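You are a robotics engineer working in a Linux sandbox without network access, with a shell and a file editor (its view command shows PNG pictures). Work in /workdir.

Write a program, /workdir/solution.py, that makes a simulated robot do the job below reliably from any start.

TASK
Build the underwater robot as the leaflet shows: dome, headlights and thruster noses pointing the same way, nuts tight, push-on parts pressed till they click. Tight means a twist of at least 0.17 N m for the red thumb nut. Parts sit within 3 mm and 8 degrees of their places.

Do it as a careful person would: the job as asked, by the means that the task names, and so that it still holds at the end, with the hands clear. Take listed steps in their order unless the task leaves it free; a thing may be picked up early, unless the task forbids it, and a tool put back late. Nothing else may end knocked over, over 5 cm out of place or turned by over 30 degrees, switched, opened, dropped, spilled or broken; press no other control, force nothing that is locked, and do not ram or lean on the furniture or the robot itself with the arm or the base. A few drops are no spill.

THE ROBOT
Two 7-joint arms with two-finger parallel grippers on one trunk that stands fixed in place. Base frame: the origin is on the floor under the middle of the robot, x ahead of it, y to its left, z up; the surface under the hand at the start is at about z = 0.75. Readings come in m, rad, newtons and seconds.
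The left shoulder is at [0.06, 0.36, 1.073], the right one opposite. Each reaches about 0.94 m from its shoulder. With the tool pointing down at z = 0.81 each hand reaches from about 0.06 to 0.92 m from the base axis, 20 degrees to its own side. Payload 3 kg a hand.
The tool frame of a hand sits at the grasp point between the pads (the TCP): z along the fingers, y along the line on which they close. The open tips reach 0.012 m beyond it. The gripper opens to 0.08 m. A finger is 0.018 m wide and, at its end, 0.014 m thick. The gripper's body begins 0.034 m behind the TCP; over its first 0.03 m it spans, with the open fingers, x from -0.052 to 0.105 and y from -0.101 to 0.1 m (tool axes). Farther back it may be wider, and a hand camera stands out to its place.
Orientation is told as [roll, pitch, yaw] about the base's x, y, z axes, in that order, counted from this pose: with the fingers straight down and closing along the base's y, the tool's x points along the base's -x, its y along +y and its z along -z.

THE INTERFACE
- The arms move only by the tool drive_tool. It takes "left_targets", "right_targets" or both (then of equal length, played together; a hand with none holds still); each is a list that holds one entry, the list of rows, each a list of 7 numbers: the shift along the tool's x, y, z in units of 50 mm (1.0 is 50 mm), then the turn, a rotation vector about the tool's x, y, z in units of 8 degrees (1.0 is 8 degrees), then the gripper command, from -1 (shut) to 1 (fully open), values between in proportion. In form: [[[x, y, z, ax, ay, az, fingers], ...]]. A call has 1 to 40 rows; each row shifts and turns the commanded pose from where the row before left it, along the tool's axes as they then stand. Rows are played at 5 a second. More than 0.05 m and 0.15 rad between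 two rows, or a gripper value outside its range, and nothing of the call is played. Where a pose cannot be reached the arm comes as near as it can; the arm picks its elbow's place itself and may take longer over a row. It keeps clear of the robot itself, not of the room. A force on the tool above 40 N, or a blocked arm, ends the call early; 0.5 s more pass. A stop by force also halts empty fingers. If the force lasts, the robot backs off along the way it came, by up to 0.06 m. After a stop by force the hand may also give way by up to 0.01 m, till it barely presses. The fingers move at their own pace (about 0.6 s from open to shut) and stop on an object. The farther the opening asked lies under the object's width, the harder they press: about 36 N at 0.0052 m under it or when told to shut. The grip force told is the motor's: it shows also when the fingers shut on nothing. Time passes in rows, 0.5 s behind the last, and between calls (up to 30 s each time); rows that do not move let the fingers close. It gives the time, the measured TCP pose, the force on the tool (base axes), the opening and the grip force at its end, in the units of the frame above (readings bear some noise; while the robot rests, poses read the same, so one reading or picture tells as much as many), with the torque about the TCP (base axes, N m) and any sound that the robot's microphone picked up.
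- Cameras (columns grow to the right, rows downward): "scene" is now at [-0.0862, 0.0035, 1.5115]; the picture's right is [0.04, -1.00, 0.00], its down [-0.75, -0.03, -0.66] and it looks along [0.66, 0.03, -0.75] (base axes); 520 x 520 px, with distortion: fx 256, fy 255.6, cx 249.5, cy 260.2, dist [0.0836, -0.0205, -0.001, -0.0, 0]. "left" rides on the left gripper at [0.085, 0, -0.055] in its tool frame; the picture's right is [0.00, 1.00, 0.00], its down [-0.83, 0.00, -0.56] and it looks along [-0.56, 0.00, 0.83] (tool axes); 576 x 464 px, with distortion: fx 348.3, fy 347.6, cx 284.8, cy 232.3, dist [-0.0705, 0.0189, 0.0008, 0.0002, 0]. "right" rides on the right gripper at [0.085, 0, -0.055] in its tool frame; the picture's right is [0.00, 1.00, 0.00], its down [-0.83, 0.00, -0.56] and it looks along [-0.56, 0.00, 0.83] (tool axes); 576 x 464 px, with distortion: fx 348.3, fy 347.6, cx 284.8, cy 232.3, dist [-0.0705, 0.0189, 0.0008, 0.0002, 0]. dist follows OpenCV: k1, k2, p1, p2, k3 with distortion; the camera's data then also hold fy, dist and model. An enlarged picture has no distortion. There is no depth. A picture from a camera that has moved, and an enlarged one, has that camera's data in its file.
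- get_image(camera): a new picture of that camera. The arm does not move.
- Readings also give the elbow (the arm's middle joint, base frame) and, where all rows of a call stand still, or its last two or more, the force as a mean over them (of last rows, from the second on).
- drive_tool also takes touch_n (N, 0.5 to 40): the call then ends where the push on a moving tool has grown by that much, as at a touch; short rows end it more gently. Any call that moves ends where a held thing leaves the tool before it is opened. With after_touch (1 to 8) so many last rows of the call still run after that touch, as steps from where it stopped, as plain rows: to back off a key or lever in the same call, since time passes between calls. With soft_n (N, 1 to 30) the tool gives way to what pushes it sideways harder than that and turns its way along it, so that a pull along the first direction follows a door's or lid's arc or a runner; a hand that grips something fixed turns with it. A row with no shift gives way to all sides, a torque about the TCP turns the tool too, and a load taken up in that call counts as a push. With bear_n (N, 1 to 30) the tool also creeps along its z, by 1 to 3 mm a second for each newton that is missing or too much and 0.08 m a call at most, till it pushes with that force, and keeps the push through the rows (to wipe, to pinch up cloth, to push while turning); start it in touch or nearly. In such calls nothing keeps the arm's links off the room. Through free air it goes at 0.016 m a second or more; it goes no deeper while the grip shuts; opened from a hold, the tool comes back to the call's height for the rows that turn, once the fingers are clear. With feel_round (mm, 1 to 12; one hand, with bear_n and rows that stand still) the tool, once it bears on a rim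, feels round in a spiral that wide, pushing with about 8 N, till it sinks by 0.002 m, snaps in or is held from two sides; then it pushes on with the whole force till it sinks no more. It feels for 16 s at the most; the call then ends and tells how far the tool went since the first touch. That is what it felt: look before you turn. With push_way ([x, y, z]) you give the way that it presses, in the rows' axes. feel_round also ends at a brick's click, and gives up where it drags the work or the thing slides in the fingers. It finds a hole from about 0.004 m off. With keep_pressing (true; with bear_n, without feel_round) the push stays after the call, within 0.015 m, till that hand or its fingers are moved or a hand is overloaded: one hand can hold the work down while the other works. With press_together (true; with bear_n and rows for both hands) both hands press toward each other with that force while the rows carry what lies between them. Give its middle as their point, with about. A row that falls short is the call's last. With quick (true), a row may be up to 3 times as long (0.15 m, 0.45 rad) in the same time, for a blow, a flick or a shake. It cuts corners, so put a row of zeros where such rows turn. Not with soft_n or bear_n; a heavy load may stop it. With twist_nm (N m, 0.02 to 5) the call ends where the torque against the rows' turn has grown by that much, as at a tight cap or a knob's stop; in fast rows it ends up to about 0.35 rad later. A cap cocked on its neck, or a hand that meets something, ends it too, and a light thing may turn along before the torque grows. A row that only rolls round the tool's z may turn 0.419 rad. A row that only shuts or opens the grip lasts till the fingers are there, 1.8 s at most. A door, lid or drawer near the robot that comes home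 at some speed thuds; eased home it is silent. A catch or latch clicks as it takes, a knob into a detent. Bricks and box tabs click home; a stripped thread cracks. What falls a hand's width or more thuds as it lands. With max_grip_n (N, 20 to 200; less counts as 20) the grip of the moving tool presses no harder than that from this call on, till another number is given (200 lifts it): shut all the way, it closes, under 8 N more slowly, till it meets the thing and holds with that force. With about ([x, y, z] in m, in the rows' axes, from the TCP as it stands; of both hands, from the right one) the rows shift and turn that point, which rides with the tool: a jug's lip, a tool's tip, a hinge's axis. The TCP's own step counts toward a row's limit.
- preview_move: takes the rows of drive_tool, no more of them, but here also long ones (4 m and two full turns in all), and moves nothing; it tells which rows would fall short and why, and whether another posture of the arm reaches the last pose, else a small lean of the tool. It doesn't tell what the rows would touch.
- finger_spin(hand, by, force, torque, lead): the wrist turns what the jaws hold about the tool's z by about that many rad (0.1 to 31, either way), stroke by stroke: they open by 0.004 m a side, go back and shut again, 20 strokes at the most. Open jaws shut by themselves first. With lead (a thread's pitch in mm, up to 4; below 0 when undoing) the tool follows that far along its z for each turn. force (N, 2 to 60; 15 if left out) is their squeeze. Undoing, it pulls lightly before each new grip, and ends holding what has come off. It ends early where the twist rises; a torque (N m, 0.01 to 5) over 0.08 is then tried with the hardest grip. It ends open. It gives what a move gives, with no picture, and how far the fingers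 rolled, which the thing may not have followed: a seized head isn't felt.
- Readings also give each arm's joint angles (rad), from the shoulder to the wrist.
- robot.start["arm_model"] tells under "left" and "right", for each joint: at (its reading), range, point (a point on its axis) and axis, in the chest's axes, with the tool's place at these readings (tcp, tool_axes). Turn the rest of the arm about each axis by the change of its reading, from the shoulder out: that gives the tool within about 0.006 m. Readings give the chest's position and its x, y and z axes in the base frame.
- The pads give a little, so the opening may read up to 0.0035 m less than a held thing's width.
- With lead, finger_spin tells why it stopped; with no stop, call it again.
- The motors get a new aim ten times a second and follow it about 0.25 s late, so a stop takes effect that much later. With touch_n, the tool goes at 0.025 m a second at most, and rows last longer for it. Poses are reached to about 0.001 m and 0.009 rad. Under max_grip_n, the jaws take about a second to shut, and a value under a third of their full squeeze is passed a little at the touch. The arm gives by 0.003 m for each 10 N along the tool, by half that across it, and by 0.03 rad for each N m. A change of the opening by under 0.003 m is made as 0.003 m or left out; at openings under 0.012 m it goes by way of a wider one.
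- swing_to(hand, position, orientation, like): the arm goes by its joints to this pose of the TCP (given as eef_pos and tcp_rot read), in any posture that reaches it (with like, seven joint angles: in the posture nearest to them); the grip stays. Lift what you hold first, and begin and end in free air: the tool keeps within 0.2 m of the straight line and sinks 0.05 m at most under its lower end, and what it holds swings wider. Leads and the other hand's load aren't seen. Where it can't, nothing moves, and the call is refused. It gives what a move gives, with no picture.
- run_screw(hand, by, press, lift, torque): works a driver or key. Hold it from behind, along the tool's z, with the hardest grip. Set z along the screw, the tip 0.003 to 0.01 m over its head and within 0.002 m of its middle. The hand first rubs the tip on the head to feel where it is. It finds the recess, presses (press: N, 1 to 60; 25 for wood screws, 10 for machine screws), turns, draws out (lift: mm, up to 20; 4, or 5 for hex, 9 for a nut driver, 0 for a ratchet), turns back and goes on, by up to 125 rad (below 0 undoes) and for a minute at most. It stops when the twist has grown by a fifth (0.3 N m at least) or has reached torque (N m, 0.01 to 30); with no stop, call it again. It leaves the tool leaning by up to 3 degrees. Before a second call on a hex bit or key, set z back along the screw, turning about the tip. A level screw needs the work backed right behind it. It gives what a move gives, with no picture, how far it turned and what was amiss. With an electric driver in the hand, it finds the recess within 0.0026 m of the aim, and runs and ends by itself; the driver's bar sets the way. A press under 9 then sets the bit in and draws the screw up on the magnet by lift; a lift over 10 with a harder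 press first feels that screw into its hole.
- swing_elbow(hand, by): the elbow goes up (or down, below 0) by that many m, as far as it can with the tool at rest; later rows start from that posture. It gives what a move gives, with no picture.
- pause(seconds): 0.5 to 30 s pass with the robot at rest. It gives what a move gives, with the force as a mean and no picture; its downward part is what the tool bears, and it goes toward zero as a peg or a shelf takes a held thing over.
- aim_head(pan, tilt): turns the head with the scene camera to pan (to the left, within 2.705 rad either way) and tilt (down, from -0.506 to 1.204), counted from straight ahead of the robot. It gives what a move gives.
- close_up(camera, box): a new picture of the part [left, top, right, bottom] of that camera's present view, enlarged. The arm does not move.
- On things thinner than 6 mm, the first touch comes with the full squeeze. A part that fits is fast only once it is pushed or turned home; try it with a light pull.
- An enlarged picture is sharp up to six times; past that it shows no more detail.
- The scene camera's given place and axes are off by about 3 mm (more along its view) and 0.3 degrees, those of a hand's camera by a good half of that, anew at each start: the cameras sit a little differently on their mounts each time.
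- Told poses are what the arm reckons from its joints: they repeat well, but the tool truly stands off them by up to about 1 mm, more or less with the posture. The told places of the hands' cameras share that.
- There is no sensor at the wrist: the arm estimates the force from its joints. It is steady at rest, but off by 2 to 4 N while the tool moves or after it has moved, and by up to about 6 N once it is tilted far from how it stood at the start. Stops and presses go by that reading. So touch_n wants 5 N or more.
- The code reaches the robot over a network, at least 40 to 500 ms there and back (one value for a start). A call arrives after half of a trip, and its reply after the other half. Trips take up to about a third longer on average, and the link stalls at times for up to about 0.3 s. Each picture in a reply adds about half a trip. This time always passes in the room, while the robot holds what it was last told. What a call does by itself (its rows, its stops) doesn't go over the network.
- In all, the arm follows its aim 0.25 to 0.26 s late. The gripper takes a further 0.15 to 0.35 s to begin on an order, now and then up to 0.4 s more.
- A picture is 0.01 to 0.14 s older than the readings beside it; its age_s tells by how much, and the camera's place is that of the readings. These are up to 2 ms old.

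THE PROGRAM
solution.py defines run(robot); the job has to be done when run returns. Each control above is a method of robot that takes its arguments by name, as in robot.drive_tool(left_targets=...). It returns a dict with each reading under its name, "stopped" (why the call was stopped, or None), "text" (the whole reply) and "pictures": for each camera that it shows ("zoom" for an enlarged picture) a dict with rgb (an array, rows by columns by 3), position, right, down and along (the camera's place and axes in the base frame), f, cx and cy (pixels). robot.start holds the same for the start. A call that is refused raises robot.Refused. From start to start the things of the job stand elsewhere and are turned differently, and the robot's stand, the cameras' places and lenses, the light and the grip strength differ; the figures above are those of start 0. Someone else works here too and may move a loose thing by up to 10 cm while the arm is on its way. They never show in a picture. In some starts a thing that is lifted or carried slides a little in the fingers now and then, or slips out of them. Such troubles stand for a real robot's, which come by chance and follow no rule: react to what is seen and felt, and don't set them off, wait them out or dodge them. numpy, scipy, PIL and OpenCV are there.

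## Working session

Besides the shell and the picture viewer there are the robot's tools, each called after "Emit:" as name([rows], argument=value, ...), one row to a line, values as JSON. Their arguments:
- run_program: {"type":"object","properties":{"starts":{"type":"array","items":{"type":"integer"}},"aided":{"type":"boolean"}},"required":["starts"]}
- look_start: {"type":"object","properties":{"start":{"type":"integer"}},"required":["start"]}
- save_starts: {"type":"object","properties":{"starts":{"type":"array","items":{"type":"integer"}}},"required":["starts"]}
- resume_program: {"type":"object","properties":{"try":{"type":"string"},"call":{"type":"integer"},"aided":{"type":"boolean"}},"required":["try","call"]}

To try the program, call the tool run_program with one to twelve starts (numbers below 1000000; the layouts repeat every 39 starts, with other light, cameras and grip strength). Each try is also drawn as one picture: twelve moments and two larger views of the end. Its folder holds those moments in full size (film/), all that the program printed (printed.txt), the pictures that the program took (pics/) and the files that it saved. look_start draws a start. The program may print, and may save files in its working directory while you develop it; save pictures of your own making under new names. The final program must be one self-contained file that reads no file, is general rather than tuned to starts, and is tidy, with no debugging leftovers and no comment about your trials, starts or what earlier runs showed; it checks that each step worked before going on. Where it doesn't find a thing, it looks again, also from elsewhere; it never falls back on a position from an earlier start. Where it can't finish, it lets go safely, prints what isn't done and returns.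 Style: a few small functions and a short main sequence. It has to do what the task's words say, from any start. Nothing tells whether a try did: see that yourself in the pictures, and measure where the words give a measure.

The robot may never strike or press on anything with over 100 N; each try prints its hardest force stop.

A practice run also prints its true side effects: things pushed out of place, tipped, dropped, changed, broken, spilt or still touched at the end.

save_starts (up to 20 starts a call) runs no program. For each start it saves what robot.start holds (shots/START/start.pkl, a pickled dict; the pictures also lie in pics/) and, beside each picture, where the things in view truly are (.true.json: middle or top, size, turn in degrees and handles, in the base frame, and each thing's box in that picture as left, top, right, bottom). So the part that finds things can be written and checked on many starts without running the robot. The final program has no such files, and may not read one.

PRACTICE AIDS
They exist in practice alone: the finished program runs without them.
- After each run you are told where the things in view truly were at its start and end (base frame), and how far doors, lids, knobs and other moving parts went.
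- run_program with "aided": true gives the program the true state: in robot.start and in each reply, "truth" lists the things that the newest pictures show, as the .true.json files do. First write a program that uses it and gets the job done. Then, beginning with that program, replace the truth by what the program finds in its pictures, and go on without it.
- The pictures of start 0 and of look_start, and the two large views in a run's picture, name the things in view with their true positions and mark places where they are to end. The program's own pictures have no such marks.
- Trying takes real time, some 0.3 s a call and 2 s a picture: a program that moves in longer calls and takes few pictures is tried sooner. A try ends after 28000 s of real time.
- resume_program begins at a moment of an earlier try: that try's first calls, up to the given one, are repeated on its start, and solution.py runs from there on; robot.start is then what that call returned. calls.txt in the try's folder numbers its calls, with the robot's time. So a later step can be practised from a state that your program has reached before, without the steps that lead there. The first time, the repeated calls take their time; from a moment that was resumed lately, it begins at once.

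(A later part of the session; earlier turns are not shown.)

View /tmp/before.png

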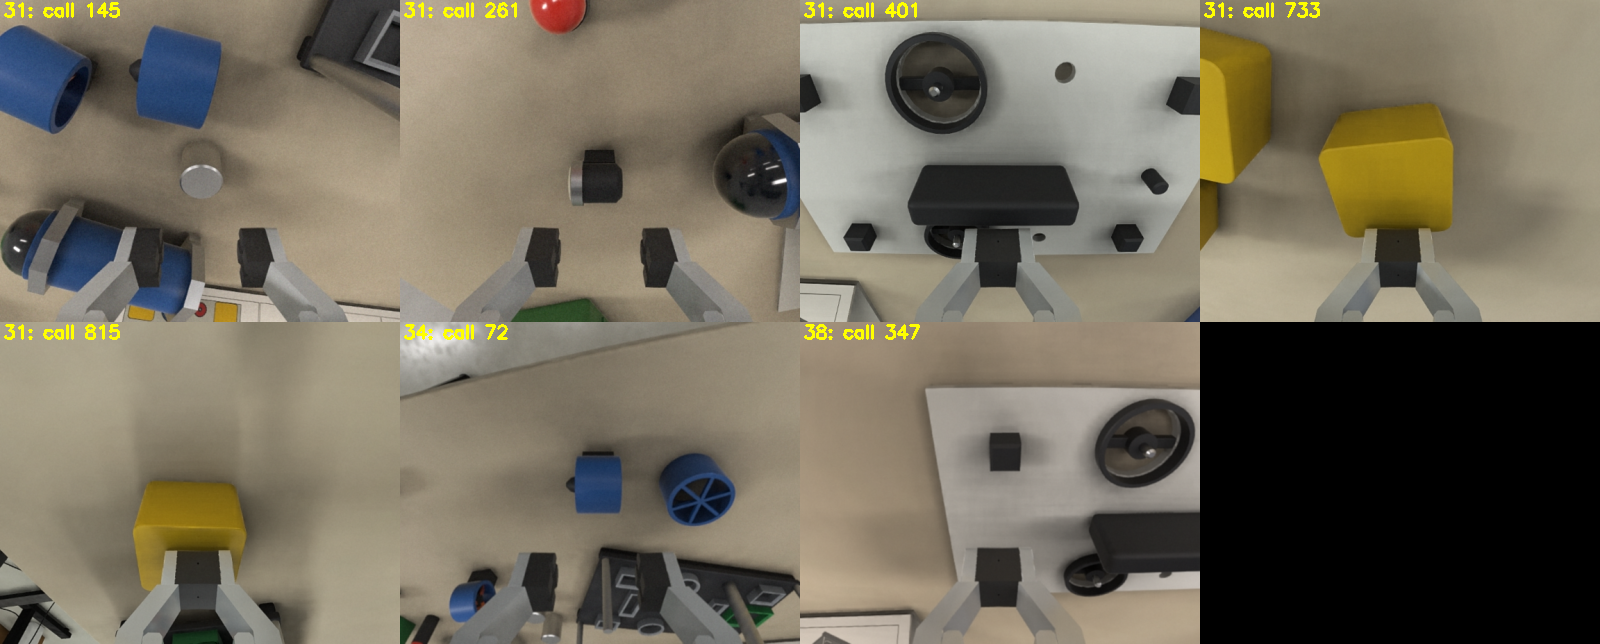

